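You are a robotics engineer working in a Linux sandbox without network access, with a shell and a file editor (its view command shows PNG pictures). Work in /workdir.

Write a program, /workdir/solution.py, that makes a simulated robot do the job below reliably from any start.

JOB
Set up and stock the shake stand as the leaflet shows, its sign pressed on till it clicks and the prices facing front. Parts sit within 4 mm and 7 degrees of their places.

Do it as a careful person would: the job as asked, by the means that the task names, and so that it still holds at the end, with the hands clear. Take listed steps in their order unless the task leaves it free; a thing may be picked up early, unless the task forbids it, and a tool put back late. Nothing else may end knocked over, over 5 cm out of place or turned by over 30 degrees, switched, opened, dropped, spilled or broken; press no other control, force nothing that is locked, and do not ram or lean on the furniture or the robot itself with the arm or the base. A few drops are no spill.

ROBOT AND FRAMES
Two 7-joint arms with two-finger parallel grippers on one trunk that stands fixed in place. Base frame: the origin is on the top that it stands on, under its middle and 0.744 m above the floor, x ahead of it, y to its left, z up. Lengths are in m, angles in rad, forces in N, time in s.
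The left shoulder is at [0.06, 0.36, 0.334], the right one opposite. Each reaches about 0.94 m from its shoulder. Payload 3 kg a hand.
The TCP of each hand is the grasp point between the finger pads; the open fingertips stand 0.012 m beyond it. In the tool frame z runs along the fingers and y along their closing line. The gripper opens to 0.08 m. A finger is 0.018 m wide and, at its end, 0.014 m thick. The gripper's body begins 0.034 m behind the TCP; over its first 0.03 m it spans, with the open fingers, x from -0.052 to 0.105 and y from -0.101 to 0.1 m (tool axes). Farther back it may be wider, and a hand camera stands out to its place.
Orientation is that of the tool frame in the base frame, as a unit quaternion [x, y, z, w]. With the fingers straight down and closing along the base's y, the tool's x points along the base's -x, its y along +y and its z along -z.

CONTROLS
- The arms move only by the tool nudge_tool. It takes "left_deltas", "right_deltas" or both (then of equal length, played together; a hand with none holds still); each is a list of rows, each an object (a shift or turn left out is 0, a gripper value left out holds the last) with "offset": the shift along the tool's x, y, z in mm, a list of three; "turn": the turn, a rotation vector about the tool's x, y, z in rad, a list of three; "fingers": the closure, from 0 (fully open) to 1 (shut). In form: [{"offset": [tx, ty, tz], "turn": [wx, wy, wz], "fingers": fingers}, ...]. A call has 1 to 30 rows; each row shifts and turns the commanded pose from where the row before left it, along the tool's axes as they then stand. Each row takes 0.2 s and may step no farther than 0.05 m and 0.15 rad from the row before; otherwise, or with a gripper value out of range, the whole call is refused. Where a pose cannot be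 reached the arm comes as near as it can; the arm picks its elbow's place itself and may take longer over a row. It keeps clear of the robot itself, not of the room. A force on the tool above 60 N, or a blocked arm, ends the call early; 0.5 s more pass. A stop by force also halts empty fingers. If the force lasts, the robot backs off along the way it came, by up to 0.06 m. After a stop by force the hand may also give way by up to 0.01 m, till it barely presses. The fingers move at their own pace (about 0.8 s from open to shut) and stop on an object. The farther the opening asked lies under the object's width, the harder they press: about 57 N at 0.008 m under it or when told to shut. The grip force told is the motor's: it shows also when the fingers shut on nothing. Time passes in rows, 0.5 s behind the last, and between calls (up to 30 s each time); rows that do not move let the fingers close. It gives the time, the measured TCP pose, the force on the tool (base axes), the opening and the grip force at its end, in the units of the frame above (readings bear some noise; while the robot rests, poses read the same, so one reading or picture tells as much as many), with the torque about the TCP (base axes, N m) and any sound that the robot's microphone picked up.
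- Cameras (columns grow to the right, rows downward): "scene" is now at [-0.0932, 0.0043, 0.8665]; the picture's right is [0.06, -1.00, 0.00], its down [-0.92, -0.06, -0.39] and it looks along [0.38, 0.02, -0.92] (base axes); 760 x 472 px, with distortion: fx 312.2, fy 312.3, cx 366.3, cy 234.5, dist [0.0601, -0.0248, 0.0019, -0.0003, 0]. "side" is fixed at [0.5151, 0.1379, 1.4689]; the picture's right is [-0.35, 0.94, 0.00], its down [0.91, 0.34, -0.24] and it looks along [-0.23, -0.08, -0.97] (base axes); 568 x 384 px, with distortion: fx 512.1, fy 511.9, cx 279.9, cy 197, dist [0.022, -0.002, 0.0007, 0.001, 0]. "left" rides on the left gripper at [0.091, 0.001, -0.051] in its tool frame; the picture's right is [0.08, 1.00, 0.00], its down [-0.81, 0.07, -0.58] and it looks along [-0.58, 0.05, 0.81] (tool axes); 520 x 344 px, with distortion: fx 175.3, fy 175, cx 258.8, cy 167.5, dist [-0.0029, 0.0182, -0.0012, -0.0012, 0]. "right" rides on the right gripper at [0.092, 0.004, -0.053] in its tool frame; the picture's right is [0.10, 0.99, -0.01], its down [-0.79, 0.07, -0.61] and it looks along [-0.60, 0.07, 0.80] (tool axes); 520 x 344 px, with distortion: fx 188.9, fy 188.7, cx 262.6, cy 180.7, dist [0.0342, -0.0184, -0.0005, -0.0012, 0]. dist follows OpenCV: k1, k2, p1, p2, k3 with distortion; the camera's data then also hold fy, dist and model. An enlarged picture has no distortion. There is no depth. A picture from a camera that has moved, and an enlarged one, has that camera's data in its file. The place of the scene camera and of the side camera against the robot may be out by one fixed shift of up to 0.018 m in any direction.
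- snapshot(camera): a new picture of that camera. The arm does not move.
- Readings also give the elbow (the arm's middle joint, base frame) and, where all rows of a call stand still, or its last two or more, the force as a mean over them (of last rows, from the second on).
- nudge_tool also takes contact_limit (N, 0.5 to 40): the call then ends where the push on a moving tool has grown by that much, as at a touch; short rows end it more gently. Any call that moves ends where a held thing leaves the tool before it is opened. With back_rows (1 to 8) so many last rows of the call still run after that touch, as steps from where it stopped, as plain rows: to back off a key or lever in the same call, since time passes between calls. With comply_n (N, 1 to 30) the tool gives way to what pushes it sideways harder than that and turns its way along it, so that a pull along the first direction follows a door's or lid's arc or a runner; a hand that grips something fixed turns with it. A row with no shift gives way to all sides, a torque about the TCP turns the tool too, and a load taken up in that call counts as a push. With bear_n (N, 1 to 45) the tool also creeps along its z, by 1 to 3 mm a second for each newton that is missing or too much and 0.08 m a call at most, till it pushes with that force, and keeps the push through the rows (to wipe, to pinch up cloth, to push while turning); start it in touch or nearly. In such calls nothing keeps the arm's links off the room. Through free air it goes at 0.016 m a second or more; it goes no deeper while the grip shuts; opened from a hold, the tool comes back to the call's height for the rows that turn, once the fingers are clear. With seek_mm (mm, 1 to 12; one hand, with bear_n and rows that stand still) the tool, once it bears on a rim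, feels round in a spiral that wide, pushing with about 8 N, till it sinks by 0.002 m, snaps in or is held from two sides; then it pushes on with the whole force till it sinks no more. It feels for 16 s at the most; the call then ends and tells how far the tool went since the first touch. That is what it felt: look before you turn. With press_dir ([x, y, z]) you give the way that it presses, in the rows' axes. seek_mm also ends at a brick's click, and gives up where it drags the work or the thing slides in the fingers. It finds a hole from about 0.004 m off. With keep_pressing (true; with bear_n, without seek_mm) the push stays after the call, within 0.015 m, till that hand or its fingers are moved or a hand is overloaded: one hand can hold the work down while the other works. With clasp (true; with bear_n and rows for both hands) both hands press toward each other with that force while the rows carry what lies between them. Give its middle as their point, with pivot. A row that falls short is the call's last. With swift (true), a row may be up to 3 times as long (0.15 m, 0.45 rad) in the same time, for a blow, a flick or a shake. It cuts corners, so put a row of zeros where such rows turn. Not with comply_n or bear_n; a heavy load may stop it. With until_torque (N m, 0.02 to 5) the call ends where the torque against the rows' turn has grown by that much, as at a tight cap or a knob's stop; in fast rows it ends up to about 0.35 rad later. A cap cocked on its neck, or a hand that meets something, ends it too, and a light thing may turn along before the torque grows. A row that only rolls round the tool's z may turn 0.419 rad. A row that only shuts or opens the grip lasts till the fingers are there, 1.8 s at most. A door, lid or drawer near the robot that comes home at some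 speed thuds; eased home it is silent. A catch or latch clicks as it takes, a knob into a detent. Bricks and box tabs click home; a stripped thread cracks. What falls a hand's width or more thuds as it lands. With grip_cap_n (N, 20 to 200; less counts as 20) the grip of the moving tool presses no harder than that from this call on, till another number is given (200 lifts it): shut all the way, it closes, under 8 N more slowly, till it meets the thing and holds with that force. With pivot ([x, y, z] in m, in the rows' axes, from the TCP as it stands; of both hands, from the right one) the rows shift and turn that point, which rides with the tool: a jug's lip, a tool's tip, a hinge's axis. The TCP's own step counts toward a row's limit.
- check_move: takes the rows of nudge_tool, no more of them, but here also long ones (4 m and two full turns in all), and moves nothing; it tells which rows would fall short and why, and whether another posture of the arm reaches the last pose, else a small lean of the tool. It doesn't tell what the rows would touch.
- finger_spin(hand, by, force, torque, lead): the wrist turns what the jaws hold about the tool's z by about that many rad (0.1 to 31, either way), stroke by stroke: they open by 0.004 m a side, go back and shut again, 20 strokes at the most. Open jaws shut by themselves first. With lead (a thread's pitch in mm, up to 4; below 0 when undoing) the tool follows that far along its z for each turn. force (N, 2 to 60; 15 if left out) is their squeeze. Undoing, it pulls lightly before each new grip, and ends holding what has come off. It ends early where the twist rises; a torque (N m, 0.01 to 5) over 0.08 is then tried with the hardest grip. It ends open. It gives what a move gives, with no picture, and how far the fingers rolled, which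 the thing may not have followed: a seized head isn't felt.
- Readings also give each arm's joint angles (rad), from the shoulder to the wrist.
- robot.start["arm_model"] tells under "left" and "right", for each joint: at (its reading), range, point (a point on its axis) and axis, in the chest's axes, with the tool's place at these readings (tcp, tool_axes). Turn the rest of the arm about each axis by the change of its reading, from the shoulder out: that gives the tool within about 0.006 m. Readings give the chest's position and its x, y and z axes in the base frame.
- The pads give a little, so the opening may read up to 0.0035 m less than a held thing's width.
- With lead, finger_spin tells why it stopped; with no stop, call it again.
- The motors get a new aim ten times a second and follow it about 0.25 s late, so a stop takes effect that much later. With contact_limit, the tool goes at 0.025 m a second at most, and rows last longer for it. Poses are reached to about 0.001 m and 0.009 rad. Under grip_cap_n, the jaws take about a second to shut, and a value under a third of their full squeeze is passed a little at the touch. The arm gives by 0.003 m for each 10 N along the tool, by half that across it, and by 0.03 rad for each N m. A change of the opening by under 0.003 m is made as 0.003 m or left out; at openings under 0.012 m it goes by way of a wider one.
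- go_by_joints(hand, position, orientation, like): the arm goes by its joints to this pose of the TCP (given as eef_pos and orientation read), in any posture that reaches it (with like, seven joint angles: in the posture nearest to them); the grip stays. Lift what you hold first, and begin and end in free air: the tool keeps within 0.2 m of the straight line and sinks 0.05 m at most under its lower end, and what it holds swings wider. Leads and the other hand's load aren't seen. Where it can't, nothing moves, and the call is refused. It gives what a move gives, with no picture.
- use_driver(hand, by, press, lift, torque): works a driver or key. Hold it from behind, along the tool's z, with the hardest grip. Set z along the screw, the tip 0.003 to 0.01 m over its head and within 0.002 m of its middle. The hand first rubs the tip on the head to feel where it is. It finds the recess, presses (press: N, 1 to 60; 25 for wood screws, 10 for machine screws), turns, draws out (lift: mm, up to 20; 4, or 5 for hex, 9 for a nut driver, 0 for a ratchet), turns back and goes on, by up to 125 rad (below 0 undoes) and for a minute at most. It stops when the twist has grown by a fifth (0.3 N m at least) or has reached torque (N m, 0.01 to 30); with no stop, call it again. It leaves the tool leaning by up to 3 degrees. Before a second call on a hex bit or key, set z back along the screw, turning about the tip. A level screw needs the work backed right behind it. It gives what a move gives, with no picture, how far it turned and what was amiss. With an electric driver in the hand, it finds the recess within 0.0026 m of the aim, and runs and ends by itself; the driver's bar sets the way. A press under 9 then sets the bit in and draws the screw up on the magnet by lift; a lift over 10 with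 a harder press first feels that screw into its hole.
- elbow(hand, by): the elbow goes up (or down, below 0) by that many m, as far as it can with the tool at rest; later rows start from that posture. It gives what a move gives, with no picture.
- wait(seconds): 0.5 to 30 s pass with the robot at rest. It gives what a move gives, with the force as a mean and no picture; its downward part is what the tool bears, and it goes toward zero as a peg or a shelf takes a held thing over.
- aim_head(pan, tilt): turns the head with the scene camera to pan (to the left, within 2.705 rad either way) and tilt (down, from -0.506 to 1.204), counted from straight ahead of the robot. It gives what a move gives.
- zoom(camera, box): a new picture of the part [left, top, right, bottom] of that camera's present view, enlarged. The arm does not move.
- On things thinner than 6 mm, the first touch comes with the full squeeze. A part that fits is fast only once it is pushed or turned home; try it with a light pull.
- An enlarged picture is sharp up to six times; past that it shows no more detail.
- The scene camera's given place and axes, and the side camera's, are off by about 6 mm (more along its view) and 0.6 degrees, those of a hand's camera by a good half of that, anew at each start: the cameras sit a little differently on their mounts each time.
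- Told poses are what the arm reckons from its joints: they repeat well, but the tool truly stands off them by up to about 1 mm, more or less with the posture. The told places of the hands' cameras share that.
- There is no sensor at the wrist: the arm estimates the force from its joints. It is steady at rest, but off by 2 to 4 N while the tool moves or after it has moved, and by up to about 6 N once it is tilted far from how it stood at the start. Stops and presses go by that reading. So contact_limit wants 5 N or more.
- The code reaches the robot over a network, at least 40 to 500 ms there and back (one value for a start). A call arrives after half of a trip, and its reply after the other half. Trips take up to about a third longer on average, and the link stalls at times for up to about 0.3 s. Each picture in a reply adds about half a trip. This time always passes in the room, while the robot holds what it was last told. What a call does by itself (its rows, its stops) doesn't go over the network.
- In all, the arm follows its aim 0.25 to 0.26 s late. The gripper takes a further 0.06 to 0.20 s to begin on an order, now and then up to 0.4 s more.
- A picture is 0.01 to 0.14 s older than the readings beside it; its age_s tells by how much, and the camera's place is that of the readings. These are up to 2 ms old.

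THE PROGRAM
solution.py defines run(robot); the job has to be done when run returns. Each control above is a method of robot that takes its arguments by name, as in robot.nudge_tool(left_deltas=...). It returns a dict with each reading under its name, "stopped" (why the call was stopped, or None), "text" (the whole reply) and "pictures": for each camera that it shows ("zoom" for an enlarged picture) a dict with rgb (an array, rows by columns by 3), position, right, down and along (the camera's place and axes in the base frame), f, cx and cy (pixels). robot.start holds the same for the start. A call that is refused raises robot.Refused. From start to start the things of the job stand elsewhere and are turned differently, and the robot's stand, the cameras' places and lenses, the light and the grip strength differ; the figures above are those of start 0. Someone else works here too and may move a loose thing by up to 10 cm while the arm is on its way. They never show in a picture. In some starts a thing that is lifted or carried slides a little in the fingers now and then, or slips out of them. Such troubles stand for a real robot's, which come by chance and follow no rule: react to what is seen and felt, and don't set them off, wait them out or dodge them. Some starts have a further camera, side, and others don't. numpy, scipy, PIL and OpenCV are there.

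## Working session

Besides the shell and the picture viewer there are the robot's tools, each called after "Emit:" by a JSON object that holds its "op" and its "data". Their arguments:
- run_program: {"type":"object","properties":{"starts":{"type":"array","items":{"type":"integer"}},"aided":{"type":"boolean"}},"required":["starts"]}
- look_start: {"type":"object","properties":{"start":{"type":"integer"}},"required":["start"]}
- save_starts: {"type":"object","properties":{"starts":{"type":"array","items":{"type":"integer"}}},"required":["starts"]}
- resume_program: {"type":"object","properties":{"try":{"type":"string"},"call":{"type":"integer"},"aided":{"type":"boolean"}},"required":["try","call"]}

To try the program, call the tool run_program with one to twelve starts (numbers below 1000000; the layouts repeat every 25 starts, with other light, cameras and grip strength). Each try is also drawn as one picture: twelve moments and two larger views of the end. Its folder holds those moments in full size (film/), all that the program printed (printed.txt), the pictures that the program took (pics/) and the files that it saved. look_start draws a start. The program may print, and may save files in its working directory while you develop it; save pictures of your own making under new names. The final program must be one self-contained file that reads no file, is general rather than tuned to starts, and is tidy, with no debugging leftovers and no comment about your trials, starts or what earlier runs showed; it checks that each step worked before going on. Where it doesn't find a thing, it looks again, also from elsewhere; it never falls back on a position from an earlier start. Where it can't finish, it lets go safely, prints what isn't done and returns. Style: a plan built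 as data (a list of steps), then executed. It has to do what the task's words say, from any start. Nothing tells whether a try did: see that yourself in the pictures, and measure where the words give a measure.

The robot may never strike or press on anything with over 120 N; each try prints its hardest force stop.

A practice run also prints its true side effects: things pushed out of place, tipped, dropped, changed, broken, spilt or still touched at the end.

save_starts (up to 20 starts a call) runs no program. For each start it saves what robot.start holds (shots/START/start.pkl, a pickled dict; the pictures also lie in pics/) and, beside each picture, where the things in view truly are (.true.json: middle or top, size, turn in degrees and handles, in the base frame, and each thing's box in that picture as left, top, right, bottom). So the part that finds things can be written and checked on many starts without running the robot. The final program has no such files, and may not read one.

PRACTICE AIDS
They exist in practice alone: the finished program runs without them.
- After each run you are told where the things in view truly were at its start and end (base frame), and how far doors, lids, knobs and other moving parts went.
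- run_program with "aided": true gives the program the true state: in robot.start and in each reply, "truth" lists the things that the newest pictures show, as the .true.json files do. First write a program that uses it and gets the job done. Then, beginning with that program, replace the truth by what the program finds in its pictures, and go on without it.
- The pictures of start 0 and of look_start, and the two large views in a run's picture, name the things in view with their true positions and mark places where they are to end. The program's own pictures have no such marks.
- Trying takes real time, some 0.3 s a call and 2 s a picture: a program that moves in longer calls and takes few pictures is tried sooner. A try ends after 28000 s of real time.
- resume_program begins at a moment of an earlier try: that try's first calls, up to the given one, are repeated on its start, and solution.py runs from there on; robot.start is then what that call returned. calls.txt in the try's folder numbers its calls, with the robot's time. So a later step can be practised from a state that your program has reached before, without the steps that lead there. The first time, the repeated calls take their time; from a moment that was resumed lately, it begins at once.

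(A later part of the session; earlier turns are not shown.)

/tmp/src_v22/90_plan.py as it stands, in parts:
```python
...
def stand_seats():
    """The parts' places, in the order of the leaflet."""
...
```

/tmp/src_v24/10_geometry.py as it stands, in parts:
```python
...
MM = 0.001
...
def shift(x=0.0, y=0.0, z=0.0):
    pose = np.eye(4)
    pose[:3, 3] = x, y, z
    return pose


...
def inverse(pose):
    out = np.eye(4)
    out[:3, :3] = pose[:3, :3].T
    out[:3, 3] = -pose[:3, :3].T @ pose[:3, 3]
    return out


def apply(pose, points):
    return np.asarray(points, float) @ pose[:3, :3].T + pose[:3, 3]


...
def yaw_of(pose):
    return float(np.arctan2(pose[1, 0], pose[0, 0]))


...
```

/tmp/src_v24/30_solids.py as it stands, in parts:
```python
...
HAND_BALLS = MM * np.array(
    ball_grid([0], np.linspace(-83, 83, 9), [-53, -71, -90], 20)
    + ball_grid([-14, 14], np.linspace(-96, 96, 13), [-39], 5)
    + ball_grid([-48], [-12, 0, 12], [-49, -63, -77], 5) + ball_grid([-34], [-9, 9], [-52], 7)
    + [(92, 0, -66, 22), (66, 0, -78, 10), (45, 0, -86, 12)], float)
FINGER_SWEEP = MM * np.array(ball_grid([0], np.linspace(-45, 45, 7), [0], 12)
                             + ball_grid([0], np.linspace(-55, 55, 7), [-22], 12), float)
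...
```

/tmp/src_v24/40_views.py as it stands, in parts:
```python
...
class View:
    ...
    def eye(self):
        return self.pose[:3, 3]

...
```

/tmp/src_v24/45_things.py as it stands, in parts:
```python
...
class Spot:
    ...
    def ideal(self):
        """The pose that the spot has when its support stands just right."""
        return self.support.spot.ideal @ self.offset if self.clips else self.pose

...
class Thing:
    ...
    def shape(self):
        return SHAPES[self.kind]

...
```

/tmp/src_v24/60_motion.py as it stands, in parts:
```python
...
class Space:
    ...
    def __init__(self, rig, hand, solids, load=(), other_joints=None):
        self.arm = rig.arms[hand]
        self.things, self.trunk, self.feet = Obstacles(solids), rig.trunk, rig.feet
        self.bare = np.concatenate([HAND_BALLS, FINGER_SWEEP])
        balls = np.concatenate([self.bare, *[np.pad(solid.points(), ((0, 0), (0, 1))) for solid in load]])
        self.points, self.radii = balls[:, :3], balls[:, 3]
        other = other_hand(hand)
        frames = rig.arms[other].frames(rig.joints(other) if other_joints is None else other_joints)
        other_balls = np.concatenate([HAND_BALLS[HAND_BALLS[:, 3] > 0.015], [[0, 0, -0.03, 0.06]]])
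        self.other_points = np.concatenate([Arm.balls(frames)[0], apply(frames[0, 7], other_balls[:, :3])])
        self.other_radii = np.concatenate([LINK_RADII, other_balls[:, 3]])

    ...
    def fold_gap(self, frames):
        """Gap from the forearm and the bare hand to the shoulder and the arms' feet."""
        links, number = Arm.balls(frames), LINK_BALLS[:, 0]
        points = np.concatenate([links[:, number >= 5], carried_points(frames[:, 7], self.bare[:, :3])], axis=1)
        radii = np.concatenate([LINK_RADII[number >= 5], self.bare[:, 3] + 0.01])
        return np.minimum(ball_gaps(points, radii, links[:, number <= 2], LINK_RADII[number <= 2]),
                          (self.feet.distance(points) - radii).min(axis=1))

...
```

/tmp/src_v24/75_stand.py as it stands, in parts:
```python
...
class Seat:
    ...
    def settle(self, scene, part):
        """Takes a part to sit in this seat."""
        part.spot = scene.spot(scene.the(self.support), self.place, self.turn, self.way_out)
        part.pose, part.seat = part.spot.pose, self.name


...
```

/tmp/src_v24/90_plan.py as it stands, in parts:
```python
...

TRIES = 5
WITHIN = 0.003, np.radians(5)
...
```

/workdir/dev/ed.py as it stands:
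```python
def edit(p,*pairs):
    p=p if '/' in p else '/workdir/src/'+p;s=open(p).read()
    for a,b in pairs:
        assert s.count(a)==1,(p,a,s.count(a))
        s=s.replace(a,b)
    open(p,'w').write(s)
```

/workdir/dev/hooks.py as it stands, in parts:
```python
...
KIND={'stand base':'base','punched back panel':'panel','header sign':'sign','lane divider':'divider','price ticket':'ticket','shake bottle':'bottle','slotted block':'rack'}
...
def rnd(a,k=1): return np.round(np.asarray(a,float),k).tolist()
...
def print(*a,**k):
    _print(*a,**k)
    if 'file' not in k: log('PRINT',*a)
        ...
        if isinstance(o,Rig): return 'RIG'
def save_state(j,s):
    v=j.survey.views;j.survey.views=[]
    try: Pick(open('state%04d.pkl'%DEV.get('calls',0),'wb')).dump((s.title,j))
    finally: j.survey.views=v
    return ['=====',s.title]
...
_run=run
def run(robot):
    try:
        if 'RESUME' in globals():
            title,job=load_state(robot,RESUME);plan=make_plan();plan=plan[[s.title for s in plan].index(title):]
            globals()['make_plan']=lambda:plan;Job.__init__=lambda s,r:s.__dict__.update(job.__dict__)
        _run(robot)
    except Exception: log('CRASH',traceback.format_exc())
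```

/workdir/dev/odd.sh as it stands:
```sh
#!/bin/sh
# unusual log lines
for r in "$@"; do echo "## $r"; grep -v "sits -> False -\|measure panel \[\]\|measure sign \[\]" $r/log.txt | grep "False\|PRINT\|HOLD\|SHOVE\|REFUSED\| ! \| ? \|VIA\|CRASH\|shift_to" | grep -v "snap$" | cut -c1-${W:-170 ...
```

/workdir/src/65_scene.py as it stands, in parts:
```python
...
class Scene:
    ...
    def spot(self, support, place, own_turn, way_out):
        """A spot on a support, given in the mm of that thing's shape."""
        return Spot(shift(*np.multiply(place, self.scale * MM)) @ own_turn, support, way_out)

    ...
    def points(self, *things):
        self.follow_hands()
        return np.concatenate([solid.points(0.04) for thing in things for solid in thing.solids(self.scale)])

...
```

Emit:
{"op": "run_program", "data": {"starts": [0], "aided": true}}

```text
start 0: the program ran to its end; ended at 52 s after 33 calls; force stops 0; side effects: none; picture: runs/027_start0/film.png
truly, at the start (base frame, m): stand base middle [0.211, 0.008, 0.018], turned 61.0 degrees; punched back panel middle [0.323, 0.4, 0.072], turned -85.0 degrees; lane divider middle [0.266, 0.523, 0.029], turned 95.0 degrees; lane divider middle [0.286, 0.269, 0.029], turned 95.0 degrees; price ticket middle [0.224, 0.392, 0.021], turned 95.0 degrees; shake bottle middle [0.287, -0.166, 0.054], turned -8.0 degrees; shake bottle middle [0.321, -0.284, 0.054], turned -148.0 degrees; price ticket middle [0.229, 0.321, 0.021], turned 95.0 degrees; shake bottle middle [0.147, -0.44, 0.054], turned 87.0 degrees; shake bottle middle [0.277, -0.395, 0.054], turned -165.0 degrees; price ticket middle [0.218, 0.462, 0.021], turned 95.0 degrees; shake bottle middle [0.199, -0.165, 0.054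], turned 156.0 degrees; shake bottle middle [0.376, -0.199, 0.054], turned 61.0 degrees; header sign middle [0.28, 0.396, 0.029], turned 95.0 degrees; stand leaflet middle [0.515, -0.3, 0.12], turned -94.0 degrees
truly, at the end (base frame, m): stand base middle [0.211, 0.008, 0.018], turned 61.0 degrees; punched back panel middle [0.323, 0.4, 0.072], turned -85.0 degrees; lane divider middle [0.266, 0.523, 0.029], turned 95.0 degrees; lane divider middle [0.286, 0.269, 0.029], turned 95.0 degrees; price ticket middle [0.224, 0.392, 0.021], turned 95.0 degrees; shake bottle middle [0.287, -0.166, 0.054], turned -8.0 degrees; shake bottle middle [0.321, -0.284, 0.054], turned -148.0 degrees; price ticket middle [0.229, 0.321, 0.021], turned 95.0 degrees; shake bottle middle [0.147, -0.44, 0.054], turned 87.0 degrees; shake bottle middle [0.277, -0.395, 0.054], turned -165.0 degrees; price ticket middle [0.218, 0.462, 0.021], turned 95.0 degrees; shake bottle middle [0.199, -0.165, 0.054], turned 156.0 degrees; shake bottle middle [0.376, -0.199, 0.054], turned 61.0 degrees; header sign middle [0.28, 0.396, 0.029], turned 95.0 degrees; slotted block middle [0.276, 0.396, 0.004], turned -85.0 degrees; jerky box middle [0.21, -0.817, 0.005], turned -86.0 degrees
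d; no clear posture reaches the last pose from here)
180 0 0.08 [ 1. -0. -0.] left hand would fall short: row 1, 2, 3, 4, 5, 6, 7, 8, 9, 10, 11, 12, 13, 14, 15, 16, 17, 18, 19, 20, 21, 22, 23, 24, 25, 26, 27, 28, 29 (row 1: joint 2, 4 at its end (1 is at the shoulder); short by 0.199 m and 0.0 rad; no clear posture reaches the last pose from here)
180 -20 0.035 [ 0.9 -0.  -0.3] left hand would fall short: row 1, 2, 3, 4, 5, 6, 7, 8, 9, 10, 11, 12, 13, 14, 15, 16, 17, 18, 19, 20, 21, 22, 23, 24, 25, 26, 27, 28, 29 (row 1: the arm would meet the robot's body; short by 0.158 m and 0.0 rad; no clear posture reaches the last pose from here)
180 -20 0.08 [ 0.9 -0.  -0.3] left hand would fall short: row 1, 2, 3, 4, 5, 6, 7, 8, 9, 10, 11, 12, 13, 14, 15, 16, 17, 18, 19, 20, 21, 22, 23, 24, 25, 26, 27, 28, 29 (row 1: the arm would meet the robot's body; short by 0.115 m and 0.0 rad; no clear posture reaches the last pose from here)
180 -40 0.035 [ 0.8 -0.  -0.6] left hand would fall short: row 20, 21, 22, 23, 24, 25, 26, 27, 28, 29 (row 20: joint 4, 7 at its end (1 is at the shoulder); short by 0.004 m and 0.0 rad; no clear posture reaches the last pose from here)
180 -40 0.08 [ 0.8 -0.  -0.6] left hand would fall short: row 15, 16, 17, 18, 19, 20, 21, 22, 23, 24, 25, 26, 27, 28, 29 (row 15: joint 4, 7 at its end (1 is at the shoulder); short by 0.004 m and 0.0 rad; no clear posture reaches the last pose from here)
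0 20 0.035 [-0.9  0.   0.3] left hand would fall short: row 1, 2, 3, 4, 5, 6, 7, 8, 9, 10, 11, 12, 13, 14, 15, 16, 17, 18, 19, 20, 21, 22, 23, 24, 25, 26, 27, 28, 29 (row 1: the arm would meet the robot's body; short by 0.149 m and 0.0 rad; no clear posture reaches the last pose from here)
0 20 0.08 [-0.9  0.   0.3] left hand would fall short: row 1, 2, 3, 4, 5, 6, 7, 8, 9, 10, 11, 12, 13, 14, 15, 16, 17, 18, 19, 20, 21, 22, 23, 24, 25, 26, 27, 28, 29 (row 1: the arm would meet the robot's body; short by 0.109 m and 0.0 rad; no clear posture reaches the last pose from here)
0 40 0.035 [-0.8  0.   0.6] left hand would fall short: row 10, 11, 12, 13, 14, 15, 16, 17, 18, 19, 20, 21, 22, 23, 24, 25, 26, 27, 28, 29 (row 10: the arm would meet the robot's body; short by 0.005 m and 0.0 rad; no clear posture reaches the last pose from here)
0 40 0.08 [-0.8  0.   0.6] left hand would fall short: row 20, 21, 22, 23, 24, 25, 26, 27, 28, 29 (row 20: the arm would meet the robot's body; short by 0.004 m and 0.0 rad; no clear posture reaches the last pose from here)
```

```bash
cd /workdir && head -c 500 runs/027_start0/printed.txt; cat > /tmp/p.py <<'E'
exec(open('dev/ed.py').read())
edit('src/60_motion.py',
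('''        self.bare = np.concatenate([HAND_BALLS, FINGER_SWEEP])
        balls = np.concatenate([self.bare, *[np.pad(solid.points(), ((0, 0), (0, 1))) for solid in load]])
''','''        balls = np.concatenate([HAND_BALLS, FINGER_SWEEP, *[np.pad(part.points(), ((0, 0), (0, 1))) for part in load]])
'''),
("and the bare hand to","and the gripper's body to"),
("frames[:, 7], self.bare[:, :3])","frames[:, 7], HAND_BALLS[:, :3])"),
("self.bare[:, 3] + 0.01","HAND_BALLS[:, 3] + 0.01"))
E
python /tmp/p.py; cat dev/t19.py; time OMP_NUM_THREADS=1 python dev/t19.py 11
```

```text
180 0 0.035 [ 1. -0. -0.] left hand would fall short: row 1, 2, 3, 4, 5, 6, 7, 8, 9, 10, 11, 12, 13, 14, 15, 16, 17, 18, 19, 20, 21, 22, 23, 24, 25, 26, 27, 28, 29 (row 1: joint 2, 4 at its end (1 is at the shoulder); short by 0.242 m and 0.0 rad; no clear posture reaches the last pose from here)
180 0 0.08 [ 1. -0. -0.] left hand would fall short: row 1, 2, 3, 4, 5, 6, 7, 8, 9, 10, 11, 12, 13, 14, 15, 16, 17, 18, 19, 20, 21, 22, 23, 24, 25, 26, 27, 28, 29 (row 1: joint 2, 4 at its end (1 is at exec(open('/workdir/dev/sim.py').read())
for k in map(int,sys.argv[1:]):
    l=layout(k);t=time.time();print(k,'%.2f'%l['s'],P(l['base']),P(l['rack']),rnd(l['leaflet']['centre'][:2],2),*dry(job_of(l,k)),'%.0fs'%(time.time()-t),flush=True)
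11 1.04 ([321.0, 10.0], -76) ([239.0, 336.0], -98) [0.67, -0.23] p:R1.9 s:R3.9 d:R0.9 d:L1.7 b:L0.7 b:L1.2 b:R0.7 b:L0.6 b:R1.2 b:L0.3 t:L3.2 t:R6.0 t:L2.5 93s
real	1m34.242s
user	1m30.477s
sys	0m2.386s
```

```bash
cd /workdir && cat dev/ev.py; ls runs/026_start8 | grep -v "pkl$"; ls runs/026_start8/film; ls runs/026_start8/pics | tail -4; ./mk
```

```text
import sys,glob,re,numpy as np
for d in sorted(glob.glob('runs/%s_*'%sys.argv[1])):
    L=open(d+'/log.txt').read().split('\n');print(d,sum('before' in l for l in L),L[-2][:90]);prev=None
    for l in L:
        m=re.search(r'TRUE (\[.*?\]) yaw (\S+) tilt (\S+)',l)
        if 'before' in l: kind=l.split()[1];prev=np.zeros(4)
        show='EVENT' in l or 'left the tool' in l or 'thud' in l
        if m:
            v=np.array(eval(m[1])+[float(m[3])*0.5]);show|=np.abs(v-prev).max()>(4 if 'before' in l else 2.1);prev=v
        if show: print('  ',kind,l[:130])
calls.txt
film
film.png
log.txt
pics
printed.txt
solution.py
swings.txt
truth.txt
00_0s.png
01_24s.png
02_75s.png
03_99s.png
04_156s.png
05_225s.png
06_316s.png
07_401s.png
08_551s.png
09_692s.png
10_897s.png
11_990s.png
574_zoom.json
574_zoom.png
575_zoom.json
575_zoom.png
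```

```bash
cd /workdir && cat > /tmp/p.py <<'E'
exec(open('dev/ed.py').read())
edit('dev/hooks.py',
('''def save_state(j,s):
''','''def verdict(robot):
    sc=DEV['job'].scene;T=robot.snapshot(camera='scene').get('truth');out=[];worst=0
    if not T: return
    for seat in stand_seats():
        t=Thing(seat.kind,np.eye(4));seat.settle(sc,t);M=t.spot.ideal@shift(z=t.shape.height*sc.scale*MM/2)
        c=min([x for x in T if KIND.get(x['name'])==seat.kind and 'size' in x] or [dict(centre=[9,9,9],yaw=0,tilt=0)],key=lambda x:np.linalg.norm(x['centre']-M[:3,3]))
        d=apply(inverse(M),c['centre'])/MM;n=360/t.shape.turns;a=0 if seat.kind=='bottle' else (c['yaw']-np.degrees(yaw_of(M))+n/2)%n-n/2
        if seat.kind=='divider': a=(a+45)%90-45
        worst=max(worst,np.linalg.norm(d))
        if np.linalg.norm(d)>2.8 or abs(a)>4 or c['tilt']>4: out.append('%s %s %.0f %s'%(seat.name,rnd(d,1),a,c['tilt']))
    print('VERDICT worst %.1f'%worst,*out[:3])
def save_state(j,s):
    DEV['job']=j
'''),
('''        _run(robot)
''','''        _run(robot);verdict(robot)
'''))
edit('src/90_plan.py',('TRIES = 5','TRIES = 3'))
E
python /tmp/p.py; ./mk
```

```text
(no output)
```

Emit:
{"op": "run_program", "data": {"starts": [52,77,102,127,152,177,110,111], "aided": true}}

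```text
start 52: the program ran to its end; ended at 873 s after 450 calls; force stops 0; side effects: none; picture: runs/028_start52/film.png
truly, at the start (base frame, m): stand base middle [0.374, 0.146, 0.014], turned -8.0 degrees; punched back panel middle [0.465, 0.477, 0.071], turned -55.0 degrees; lane divider middle [0.346, 0.558, 0.025], turned 125.0 degrees; lane divider middle [0.502, 0.338, 0.025], turned 125.0 degrees; price ticket middle [0.379, 0.416, 0.017], turned 125.0 degrees; shake bottle middle [0.202, 0.236, 0.052], turned -97.0 degrees; shake bottle middle [0.464, -0.112, 0.052], turned -81.0 degrees; price ticket middle [0.422, 0.355, 0.017], turned 125.0 degrees; shake bottle middle [0.24, -0.074, 0.052], turned -119.0 degrees; shake bottle middle [0.231, -0.258, 0.052], turned -136.0 degrees; price ticket middle [0.336, 0.477, 0.017], turned 125.0 degrees; shake bottle middle [0.354, -0.214, 0.052], turned -113.0 degrees; shake bottle middle [0.432, -0.031, 0.052], turned 145.0 degrees; header sign middle [0.428, 0.451, 0.025], turned 125.0 degrees; stand leaflet middle [0.649, -0.168, 0.122], turned -89.0 degrees; slotted block middle [0.424, 0.448, -0.001], turned -55.0 degrees
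truly, at the end (base frame, m): stand base middle [0.374, 0.146, 0.014], turned -8.0 degrees; punched back panel middle [0.385, 0.216, 0.079], turned -9.0 degrees; lane divider middle [0.404, 0.144, 0.033], turned -8.0 degrees; lane divider middle [0.345, 0.153, 0.033], turned 172.0 degrees; price ticket middle [0.304, 0.084, 0.025], turned -9.0 degrees; shake bottle middle [0.311, 0.131, 0.066], turned -135.0 degrees; shake bottle middle [0.32, 0.185, 0.066], turned -27.0 degrees; price ticket middle [0.363, 0.075, 0.025], turned -9.0 degrees; shake bottle middle [0.38, 0.175, 0.066], turned -157.0 degrees; shake bottle middle [0.37, 0.123, 0.066], turned 95.0 degrees; price ticket middle [0.424, 0.066, 0.025], turned -8.0 degrees; shake bottle middle [0.43, 0.115, 0.066], turned -92.0 degrees; shake bottle middle [0.438, 0.165, 0.066], turned 107.0 degrees; header sign middle [0.385, 0.216, 0.172], turned 172.0 degrees
truly, parts that move: stapler arm turns from 0 (shut) to 9 (open) degrees: -0 at the start, -0 to -0 on the way, -0 at the end
The stand is set up and stocked.
VERDICT worst 1.8

start 77: the program ran to its end; ended at 825 s after 408 calls; force stops 0; side effects: none; picture: runs/028_start77/film.png
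truly, at the start (base frame, m): stand base middle [0.374, 0.146, 0.014], turned -8.0 degrees; punched back panel middle [0.465, 0.477, 0.071], turned -55.0 degrees; lane divider middle [0.346, 0.558, 0.025], turned 125.0 degrees; lane divider middle [0.502, 0.338, 0.025], turned 125.0 degrees; price ticket middle [0.379, 0.416, 0.017], turned 125.0 degrees; shake bottle middle [0.202, 0.236, 0.052], turned -97.0 degrees; shake bottle middle [0.464, -0.112, 0.052], turned -81.0 degrees; price ticket middle [0.422, 0.355, 0.017], turned 125.0 degrees; shake bottle middle [0.24, -0.074, 0.052], turned -119.0 degrees; shake bottle middle [0.231, -0.258, 0.052], turned -136.0 degrees; price ticket middle [0.336, 0.477, 0.017], turned 125.0 degrees; shake bottle middle [0.354, -0.214, 0.052], turned -113.0 degrees; shake bottle middle [0.432, -0.031, 0.052], turned 145.0 degrees; header sign middle [0.428, 0.451, 0.025], turned 125.0 degrees; stand leaflet middle [0.649, -0.168, 0.122], turned -89.0 degrees; slotted block middle [0.424, 0.448, -0.001], turned -55.0 degrees
truly, at the end (base frame, m): stand base middle [0.375, 0.146, 0.014], turned -8.0 degrees; punched back panel middle [0.385, 0.216, 0.079], turned -8.0 degrees; lane divider middle [0.404, 0.144, 0.033], turned -8.0 degrees; lane divider middle [0.345, 0.152, 0.033], turned 172.0 degrees; price ticket middle [0.305, 0.083, 0.025], turned -8.0 degrees; shake bottle middle [0.312, 0.13, 0.066], turned -135.0 degrees; shake bottle middle [0.319, 0.183, 0.066], turned -29.0 degrees; price ticket middle [0.364, 0.075, 0.025], turned -8.0 degrees; shake bottle middle [0.378, 0.175, 0.066], turned 174.0 degrees; shake bottle middle [0.371, 0.122, 0.066], turned 36.0 degrees; price ticket middle [0.423, 0.066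, 0.025], turned -8.0 degrees; shake bottle middle [0.43, 0.113, 0.066], turned -91.0 degrees; shake bottle middle [0.438, 0.166, 0.066], turned 107.0 degrees; header sign middle [0.385, 0.216, 0.172], turned 172.0 degrees; orange-collared spray head middle [0.437, 0.887, 0.089], turned -88.0 degrees; blue-collared spray head middle [0.507, 0.889, 0.089], turned -88.0 degrees
truly, parts that move: stapler arm turns from 0 (shut) to 9 (open) degrees: -0 at the start, -0 to -0 on the way, -0 at the end
The stand is set up and stocked.
VERDICT worst 2.3

start 102: the program ran to its end; ended at 784 s after 436 calls; force stops 0; side effects: none; picture: runs/028_start102/film.png
truly, at the start (base frame, m): stand base middle [0.374, 0.146, 0.014], turned -8.0 degrees; punched back panel middle [0.465, 0.477, 0.071], turned -55.0 degrees; lane divider middle [0.346, 0.558, 0.025], turned 125.0 degrees; lane divider middle [0.501, 0.339, 0.025], turned 125.0 degrees; price ticket middle [0.379, 0.416, 0.017], turned 125.0 degrees; shake bottle middle [0.202, 0.236, 0.052], turned -97.0 degrees; shake bottle middle [0.464, -0.112, 0.052], turned -81.0 degrees; price ticket middle [0.422, 0.356, 0.017], turned 125.0 degrees; shake bottle middle [0.241, -0.074, 0.052], turned -119.0 degrees; shake bottle middle [0.231, -0.258, 0.052], turned -136.0 degrees; price ticket middle [0.336, 0.477, 0.017], turned 125.0 degrees; shake bottle middle [0.354, -0.214, 0.052], turned -113.0 degrees; shake bottle middle [0.432, -0.031, 0.052], turned 145.0 degrees; header sign middle [0.428, 0.451, 0.025], turned 125.0 degrees; stand leaflet middle [0.649, -0.168, 0.122], turned -89.0 degrees; slotted block middle [0.424, 0.448, -0.001], turned -55.0 degrees
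truly, at the end (base frame, m): stand base middle [0.375, 0.146, 0.014], turned -9.0 degrees; punched back panel middle [0.387, 0.215, 0.079], turned -9.0 degrees; lane divider middle [0.405, 0.143, 0.033], turned -9.0 degrees; lane divider middle [0.346, 0.153, 0.033], turned 171.0 degrees; price ticket middle [0.305, 0.084, 0.025], turned -10.0 degrees; shake bottle middle [0.312, 0.132, 0.066], turned -135.0 degrees; shake bottle middle [0.321, 0.185, 0.066], turned -27.0 degrees; price ticket middle [0.363, 0.075, 0.025], turned -9.0 degrees; shake bottle middle [0.38, 0.173, 0.066], turned -158.0 degrees; shake bottle middle [0.37, 0.121, 0.066], turned 35.0 degrees; price ticket middle [0.424, 0.065, 0.025], turned -9.0 degrees; shake bottle middle [0.43, 0.115, 0.066], turned -92.0 degrees; shake bottle middle [0.439, 0.165, 0.066], turned 110.0 degrees; header sign middle [0.387, 0.215, 0.172], turned 171.0 degrees
truly, parts that move: stapler arm turns from 0 (shut) to 9 (open) degrees: -0 at the start, -0 to -0 on the way, -0 at the end
The stand is set up and stocked.
VERDICT worst 2.9 sign [1.9, -0.1, 2.2] -0 0

start 127: the program ran to its end; ended at 833 s after 434 calls; force stops 0; side effects: none; picture: runs/028_start127/film.png
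truly, at the start (base frame, m): stand base middle [0.374, 0.146, 0.014], turned -8.0 degrees; punched back panel middle [0.465, 0.477, 0.071], turned -55.0 degrees; lane divider middle [0.346, 0.558, 0.025], turned 125.0 degrees; lane divider middle [0.502, 0.338, 0.025], turned 125.0 degrees; price ticket middle [0.379, 0.416, 0.017], turned 125.0 degrees; shake bottle middle [0.202, 0.236, 0.052], turned -97.0 degrees; shake bottle middle [0.464, -0.112, 0.052], turned -81.0 degrees; price ticket middle [0.422, 0.355, 0.017], turned 125.0 degrees; shake bottle middle [0.24, -0.074, 0.052], turned -119.0 degrees; shake bottle middle [0.231, -0.258, 0.052], turned -136.0 degrees; price ticket middle [0.336, 0.477, 0.017], turned 125.0 degrees; shake bottle middle [0.354, -0.214, 0.052], turned -113.0 degrees; shake bottle middle [0.432, -0.031, 0.052], turned 145.0 degrees; header sign middle [0.428, 0.451, 0.025], turned 125.0 degrees; stand leaflet middle [0.649, -0.168, 0.122], turned -89.0 degrees; slotted block middle [0.424, 0.448, -0.001], turned -55.0 degrees
truly, at the end (base frame, m): stand base middle [0.374, 0.146, 0.014], turned -8.0 degrees; punched back panel middle [0.385, 0.216, 0.079], turned -8.0 degrees; lane divider middle [0.404, 0.144, 0.033], turned -8.0 degrees; lane divider middle [0.345, 0.153, 0.033], turned 171.0 degrees; price ticket middle [0.304, 0.083, 0.025], turned -9.0 degrees; shake bottle middle [0.313, 0.129, 0.066], turned -135.0 degrees; shake bottle middle [0.319, 0.182, 0.066], turned 90.0 degrees; price ticket middle [0.363, 0.075, 0.025], turned -9.0 degrees; shake bottle middle [0.379, 0.174, 0.066], turned -157.0 degrees; shake bottle middle [0.372, 0.12, 0.066], turned 100.0 degrees; price ticket middle [0.424,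 0.066, 0.025], turned -8.0 degrees; shake bottle middle [0.432, 0.114, 0.066], turned -92.0 degrees; shake bottle middle [0.438, 0.166, 0.066], turned 107.0 degrees; header sign middle [0.385, 0.216, 0.172], turned 171.0 degrees
truly, parts that move: orange trigger turns from 0 (shut) to 20 (open) degrees: -0 at the start, -0 to -0 on the way, -0 at the end; stapler arm turns from 0 (shut) to 9 (open) degrees: -0 at the start, -0 to -0 on the way, -0 at the end
put in the right divider: the divider slipped out of the fingers
The stand is set up and stocked.
VERDICT worst 2.3

start 152: the program ran to its end; ended at 831 s after 421 calls; force stops 0; side effects: none; picture: runs/028_start152/film.png
truly, at the start (base frame, m): stand base middle [0.374, 0.146, 0.014], turned -8.0 degrees; punched back panel middle [0.465, 0.477, 0.071], turned -55.0 degrees; lane divider middle [0.346, 0.558, 0.025], turned 125.0 degrees; lane divider middle [0.502, 0.338, 0.025], turned 125.0 degrees; price ticket middle [0.379, 0.416, 0.017], turned 125.0 degrees; shake bottle middle [0.202, 0.236, 0.052], turned -97.0 degrees; shake bottle middle [0.464, -0.112, 0.052], turned -81.0 degrees; price ticket middle [0.422, 0.355, 0.017], turned 125.0 degrees; shake bottle middle [0.24, -0.074, 0.052], turned -119.0 degrees; shake bottle middle [0.231, -0.258, 0.052], turned -136.0 degrees; price ticket middle [0.336, 0.477, 0.017], turned 125.0 degrees; shake bottle middle [0.354, -0.214, 0.052], turned -113.0 degrees; shake bottle middle [0.432, -0.031, 0.052], turned 145.0 degrees; header sign middle [0.428, 0.451, 0.025], turned 125.0 degrees; stand leaflet middle [0.649, -0.168, 0.122], turned -89.0 degrees; slotted block middle [0.424, 0.448, -0.001], turned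 -55.0 degrees
truly, at the end (base frame, m): stand base middle [0.374, 0.146, 0.014], turned -8.0 degrees; punched back panel middle [0.385, 0.216, 0.079], turned -8.0 degrees; lane divider middle [0.405, 0.144, 0.033], turned -8.0 degrees; lane divider middle [0.345, 0.152, 0.033], turned 172.0 degrees; price ticket middle [0.305, 0.083, 0.025], turned -8.0 degrees; shake bottle middle [0.313, 0.13, 0.066], turned -135.0 degrees; shake bottle middle [0.318, 0.186, 0.066], turned -27.0 degrees; price ticket middle [0.363, 0.075, 0.025], turned -8.0 degrees; shake bottle middle [0.38, 0.173, 0.066], turned 140.0 degrees; shake bottle middle [0.372, 0.122, 0.066], turned 95.0 degrees; price ticket middle [0.423, 0.066, 0.025], turned -8.0 degrees; shake bottle middle [0.431, 0.115, 0.066], turned -91.0 degrees; shake bottle middle [0.438, 0.165, 0.066], turned 108.0 degrees; header sign middle [0.385, 0.216, 0.172], turned 172.0 degrees
truly, parts that move: stapler arm turns from 0 (shut) to 9 (open) degrees: -0 at the start, -0 to -0 on the way, -0 at the end
The stand is set up and stocked.
VERDICT worst 3.2 back left bottle [-2.6, 1.5, 1.0] 0 0

start 177: the program ran to its end; ended at 867 s after 473 calls; force stops 0; side effects: none; picture: runs/028_start177/film.png
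truly, at the start (base frame, m): stand base middle [0.374, 0.146, 0.014], turned -8.0 degrees; punched back panel middle [0.465, 0.477, 0.071], turned -55.0 degrees; lane divider middle [0.346, 0.558, 0.025], turned 125.0 degrees; lane divider middle [0.501, 0.339, 0.025], turned 125.0 degrees; price ticket middle [0.379, 0.416, 0.017], turned 125.0 degrees; shake bottle middle [0.202, 0.236, 0.052], turned -97.0 degrees; shake bottle middle [0.464, -0.112, 0.052], turned -81.0 degrees; price ticket middle [0.422, 0.356, 0.017], turned 125.0 degrees; shake bottle middle [0.241, -0.074, 0.052], turned -119.0 degrees; shake bottle middle [0.231, -0.258, 0.052], turned -136.0 degrees; price ticket middle [0.336, 0.477, 0.017], turned 125.0 degrees; shake bottle middle [0.354, -0.214, 0.052], turned -113.0 degrees; shake bottle middle [0.432, -0.031, 0.052], turned 145.0 degrees; header sign middle [0.428, 0.451, 0.025], turned 125.0 degrees; stand leaflet middle [0.649, -0.168, 0.122], turned -89.0 degrees; slotted block middle [0.424, 0.448, -0.001], turned -55.0 degrees
truly, at the end (base frame, m): stand base middle [0.374, 0.146, 0.014], turned -8.0 degrees; punched back panel middle [0.385, 0.216, 0.079], turned -8.0 degrees; lane divider middle [0.404, 0.144, 0.033], turned -8.0 degrees; lane divider middle [0.346, 0.153, 0.033], turned 172.0 degrees; price ticket middle [0.304, 0.083, 0.025], turned -9.0 degrees; shake bottle middle [0.311, 0.131, 0.066], turned -135.0 degrees; shake bottle middle [0.32, 0.183, 0.066], turned -29.0 degrees; price ticket middle [0.363, 0.075, 0.025], turned -9.0 degrees; shake bottle middle [0.378, 0.175, 0.066], turned -158.0 degrees; shake bottle middle [0.37, 0.122, 0.066], turned 36.0 degrees; price ticket middle [0.423,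 0.066, 0.025], turned -8.0 degrees; shake bottle middle [0.432, 0.114, 0.066], turned -92.0 degrees; shake bottle middle [0.437, 0.165, 0.066], turned 107.0 degrees; header sign middle [0.385, 0.216, 0.172], turned 172.0 degrees
truly, parts that move: stapler arm turns from 0 (shut) to 9 (open) degrees: -0 at the start, -0 to -0 on the way, -0 at the end
The stand is set up and stocked.
VERDICT worst 2.4

start 110: the program ran to its end; ended at 989 s after 422 calls; force stops 0; side effects: none; picture: runs/028_start110/film.png
truly, at the start (base frame, m): stand base middle [0.321, 0.131, 0.02], turned 97.0 degrees; punched back panel middle [0.338, 0.414, 0.078], turned -95.0 degrees; lane divider middle [0.299, 0.556, 0.031], turned 85.0 degrees; lane divider middle [0.273, 0.281, 0.031], turned 85.0 degrees; price ticket middle [0.23, 0.424, 0.023], turned 85.0 degrees; shake bottle middle [0.376, -0.053, 0.059], turned 16.0 degrees; shake bottle middle [0.242, -0.142, 0.059], turned 35.0 degrees; price ticket middle [0.223, 0.347, 0.023], turned 85.0 degrees; shake bottle middle [0.452, -0.352, 0.059], turned -126.0 degrees; shake bottle middle [0.175, -0.264, 0.059], turned 146.0 degrees; price ticket middle [0.237, 0.501, 0.023], turned 85.0 degrees; shake bottle middle [0.491, -0.147, 0.059], turned 155.0 degrees; shake bottle middle [0.273, -0.056, 0.059], turned 138.0 degrees; header sign middle [0.291, 0.418, 0.031], turned 85.0 degrees; stand leaflet middle [0.656, -0.22, 0.12], turned -86.0 degrees; calculator middle [0.561, 0.625, 0.005], turned -46.0 degrees
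truly, at the end (base frame, m): stand base middle [0.321, 0.131, 0.02], turned 97.0 degrees; punched back panel middle [0.249, 0.121, 0.086], turned 97.0 degrees; lane divider middle [0.322, 0.1, 0.039], turned 98.0 degrees; lane divider middle [0.314, 0.161, 0.039], turned 98.0 degrees; price ticket middle [0.402, 0.078, 0.031], turned 97.0 degrees; shake bottle middle [0.299, 0.065, 0.073], turned -36.0 degrees; shake bottle middle [0.353, 0.072, 0.073], turned 72.0 degrees; price ticket middle [0.394, 0.139, 0.031], turned 97.0 degrees; shake bottle middle [0.29, 0.126, 0.073], turned -119.0 degrees; shake bottle middle [0.345, 0.135, 0.073], turned 123.0 degrees; price ticket middle [0.386, 0.202, 0.031], turned 98.0 degrees; shake bottle middle [0.282, 0.187, 0.073], turned 162.0 degrees; shake bottle middle [0.336, 0.196, 0.073], turned -156.0 degrees; header sign middle [0.249, 0.121, 0.183], turned 98.0 degrees; yellow-collared spray head middle [0.265, 0.822, 0.094], turned -86.0 degrees
The stand is set up and stocked.
VERDICT worst 1.9

start 111: the program ran to its end; ended at 1008 s after 482 calls; force stops 0; side effects: none; picture: runs/028_start111/film.png
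truly, at the start (base frame, m): stand base middle [0.321, 0.01, 0.023], turned -76.0 degrees; punched back panel middle [0.292, 0.328, 0.083], turned -98.0 degrees; lane divider middle [0.259, 0.475, 0.035], turned 82.0 degrees; lane divider middle [0.218, 0.196, 0.035], turned 82.0 degrees; price ticket middle [0.182, 0.344, 0.026], turned 82.0 degrees; shake bottle middle [0.18, -0.232, 0.063], turned 2.0 degrees; shake bottle middle [0.457, 0.121, 0.063], turned 30.0 degrees; price ticket middle [0.171, 0.267, 0.026], turned 82.0 degrees; shake bottle middle [0.428, -0.274, 0.063], turned 96.0 degrees; shake bottle middle [0.474, -0.16, 0.063], turned 84.0 degrees; price ticket middle [0.193, 0.422, 0.026], turned 82.0 degrees; shake bottle middle [0.291, -0.403, 0.063], turned -108.0 degrees; shake bottle middle [0.291, -0.184, 0.063], turned 105.0 degrees; header sign middle [0.244, 0.335, 0.035], turned 82.0 degrees; stand leaflet middle [0.67, -0.233, 0.141], turned -88.0 degrees; stapler arm middle [0.718, -0.606, 0.04], turned to -0.0 degrees (shut 0.0, open 9.0)
truly, at the end (base frame, m): stand base middle [0.321, 0.01, 0.023], turned -76.0 degrees; punched back panel middle [0.394, 0.027, 0.091], turned -76.0 degrees; lane divider middle [0.333, -0.019, 0.043], turned -76.0 degrees; lane divider middle [0.317, 0.042, 0.043], turned 104.0 degrees; price ticket middle [0.233, 0.053, 0.035], turned -76.0 degrees; shake bottle middle [0.282, 0.066, 0.077], turned 135.0 degrees; shake bottle middle [0.299, 0.002, 0.077], turned 134.0 degrees; price ticket middle [0.264, -0.069, 0.035], turned -76.0 degrees; shake bottle middle [0.313, -0.056, 0.077], turned 109.0 degrees; shake bottle middle [0.353, 0.018, 0.077], turned 67.0 degrees; price ticket middle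 [0.248, -0.007, 0.035], turned -76.0 degrees; shake bottle middle [0.366, -0.043, 0.077], turned 116.0 degrees; shake bottle middle [0.338, 0.078, 0.077], turned 179.0 degrees; header sign middle [0.394, 0.027, 0.189], turned 104.0 degrees; orange-collared spray head middle [0.403, 0.813, 0.097], turned -85.0 degrees; blue-collared spray head middle [0.473, 0.819, 0.097], turned -85.0 degrees
truly, parts that move: stapler arm turns from 0 (shut) to 9 (open) degrees: -0 at the start, -0 to -0 on the way, -0 at the end
stand the back panel in the base: the fingers did not get the panel
The stand is set up and stocked.
VERDICT worst 3.1 front middle bottle [2.7, 1.3, -0.5] 0 0
```

```bash
cd /workdir && W=150 dev/odd.sh runs/028_* | grep -v "touch None\|shift_to"
```

```text
## runs/028_start102
[230|432|620]   measure base [54] False 0.00/0.00 moved [0.0, 0.0, 0.0] [0.0, 0.0, 0.0] TRUE [1.0, 0.8, 0.4] yaw -0.4 tilt 0
[371|685|875] lower -> False left [-0.2, 0.6, 8.3] open 0.0458 F [1.4, 0.6, 0.7]
[373|688|880] measure_hold HOLD
[387|710|916] lower -> False left [0.1, 1.0, 8.7] open 0.0458 F [1.3, 0.9, -0.3]
[435|784|1010] PRINT The stand is set up and stocked.
[435|784|1011] PRINT VERDICT worst 2.9 sign [1.9, -0.1, 2.2] -0 0
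## runs/028_start110
[93|250|429]    REFUSED go_by_joints was refused: it found no way there; nothing moved right [0.56, 1.306, 1.271, 1.157, -1.328, 1.079, -2.939] [0.76,
[94|250|430]    REFUSED go_by_joints was refused: it found no way there; nothing moved right [0.56, 1.306, 1.271, 1.157, -1.328, 1.079, -2.939] [0.66,
[127|320|503]    REFUSED go_by_joints was refused: it found no way there; nothing moved left [-0.01, 0.086, 0.12, 2.761, 2.574, -0.346, -1.021] [0.616
[128|320|504]    REFUSED go_by_joints was refused: it found no way there; nothing moved left [-0.01, 0.086, 0.12, 2.761, 2.574, -0.346, -1.021] [0.303
[237|577|766] measure_hold HOLD
[421|988|1171] PRINT The stand is set up and stocked.
[421|988|1172] PRINT VERDICT worst 1.9
## runs/028_start111
[84|203|485]    REFUSED go_by_joints was refused: it found no way there; nothing moved right [0.335, 0.55, 0.747, 1.14, -1.021, 1.817, 0.012] [0.752, 
[86|204|486]    REFUSED go_by_joints was refused: it found no way there; nothing moved right [0.567, 0.859, 0.915, 1.023, -1.011, 1.653, 0.077] [0.752
[88|206|487]    REFUSED go_by_joints was refused: it found no way there; nothing moved right [0.674, 1.012, 1.011, 0.969, -1.011, 1.573, 0.11] [0.752,
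[94|215|494]    ? t: 215.2 | left_eef_pos: [0.2317, 0.8023, 0.4503] | left_orientation: [-0.564, 0.825, 0.012, 0.018] | left_contact_force: [-1.0, 0.9
[96|218|495]    ? t: 217.6 | left_eef_pos: [0.2317, 0.8023, 0.4503] | left_orientation: [-0.564, 0.825, 0.012, 0.018] | left_contact_force: [-0.9, 1.0
[96|218|495] PRINT stand the back panel in the base: the fingers did not get the panel
[181|404|723] sits -> False [3.7, 0.3]
[181|404|723] shove SHOVE sign
[421|917|1267]    REFUSED go_by_joints was refused: it found no way there; nothing moved right [-0.005, -0.051, 1.14, 1.991, -0.641, 0.126, 0.524] [0.
[422|917|1267]    REFUSED go_by_joints was refused: it found no way there; nothing moved right [-0.005, -0.051, 1.14, 1.991, -0.641, 0.126, 0.524] [0.
[424|918|1269]    REFUSED go_by_joints was refused: it found no way there; nothing moved right [0.019, -0.113, 1.162, 2.166, -0.668, 0.194, 0.833] [0.
[426|920|1270]    REFUSED go_by_joints was refused: it found no way there; nothing moved right [-0.009, -0.157, 1.211, 2.258, -0.667, 0.215, 0.981] [0
[427|921|1272]    ? t: 920.9 | left_eef_pos: [0.2319, 0.8021, 0.4501] | left_orientation: [-0.564, 0.825, 0.012, 0.017] | left_contact_force: [-0.8, 0
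[481|1008|1360] PRINT The stand is set up and stocked.
[481|1008|1360] PRINT VERDICT worst 3.1 front middle bottle [2.7, 1.3, -0.5] 0 0
## runs/028_start127
[172|341|524]    ! nudge_tool stopped in row 4 (left hand): the held thing left the tool None
[172|341|524] PRINT put in the right divider: the divider slipped out of the fingers
[433|832|1033] PRINT The stand is set up and stocked.
[433|832|1034] PRINT VERDICT worst 2.3
## runs/028_start152
[420|830|1033] PRINT The stand is set up and stocked.
[420|830|1034] PRINT VERDICT worst 3.2 back left bottle [-2.6, 1.5, 1.0] 0 0
## runs/028_start177
[226|431|629]   measure bottle [53] False 0.67/0.01 moved [3.0, -0.2, 0.1] [-0.1, 0.5, -0.0] TRUE [3.7, 0.2, -4.6] yaw 0.5 tilt 0
[226|431|629] measure_hold HOLD
[241|464|677]   measure base [56] False 0.00/0.00 moved [0.0, 0.0, 0.0] [0.0, 0.0, 0.0] TRUE [-0.2, 1.6, 0.1] yaw 0.5 tilt 0
[242|464|681]    REFUSED go_by_joints was refused: it found no way there; nothing moved right [-1.183, -0.3, -0.014, 2.101, -0.002, 1.299, 0.0] [-0.29
[244|469|685]    REFUSED go_by_joints was refused: it found no way there; nothing moved right [-0.721, -0.485, 0.319, 2.492, -0.969, 1.511, 0.089] [-0
[246|470|686]    REFUSED go_by_joints was refused: it found no way there; nothing moved right [-0.497, -0.579, 0.496, 2.69, -1.449, 1.614, 0.129] [-0.
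[366|703|917] lower -> False left [-0.2, 0.1, 9.4] open 0.0458 F [-0.3, 1.4, -0.1]
[368|706|921] measure_hold HOLD
[382|730|958] lower -> False left [0.0, 0.1, 9.5] open 0.0458 F [-1.0, 0.9, 1.5]
[388|739|974] lower -> False left [0.2, -0.5, 9.5] open 0.0458 F [0.4, -0.4, 1.3]
[395|749|992] lower -> False left [-0.0, 1.0, 9.6] open 0.0458 F [-2.3, 2.1, 2.0]
[401|758|1007] lower -> False left [0.7, -0.8, 10.8] open 0.0458 F [-0.1, 1.7, 2.9]
[472|867|1143] PRINT The stand is set up and stocked.
[472|867|1144] PRINT VERDICT worst 2.4
## runs/028_start52
[226|444|624] sits -> False [5.6, 0.0]
[226|444|625] shove SHOVE bottle
[327|654|807]   measure bottle [72] False 0.57/0.24 moved [-1.3, 0.2, -0.5] [-0.0, -0.3, -0.0] TRUE [-0.7, -0.5, -3.0] yaw -16.6 tilt 1
[327|654|807] measure_hold HOLD
[449|872|1048] PRINT The stand is set up and stocked.
[449|872|1049] PRINT VERDICT worst 1.8
## runs/028_start77
[407|825|1009] PRINT The stand is set up and stocked.
[407|825|1010] PRINT VERDICT worst 2.3
```

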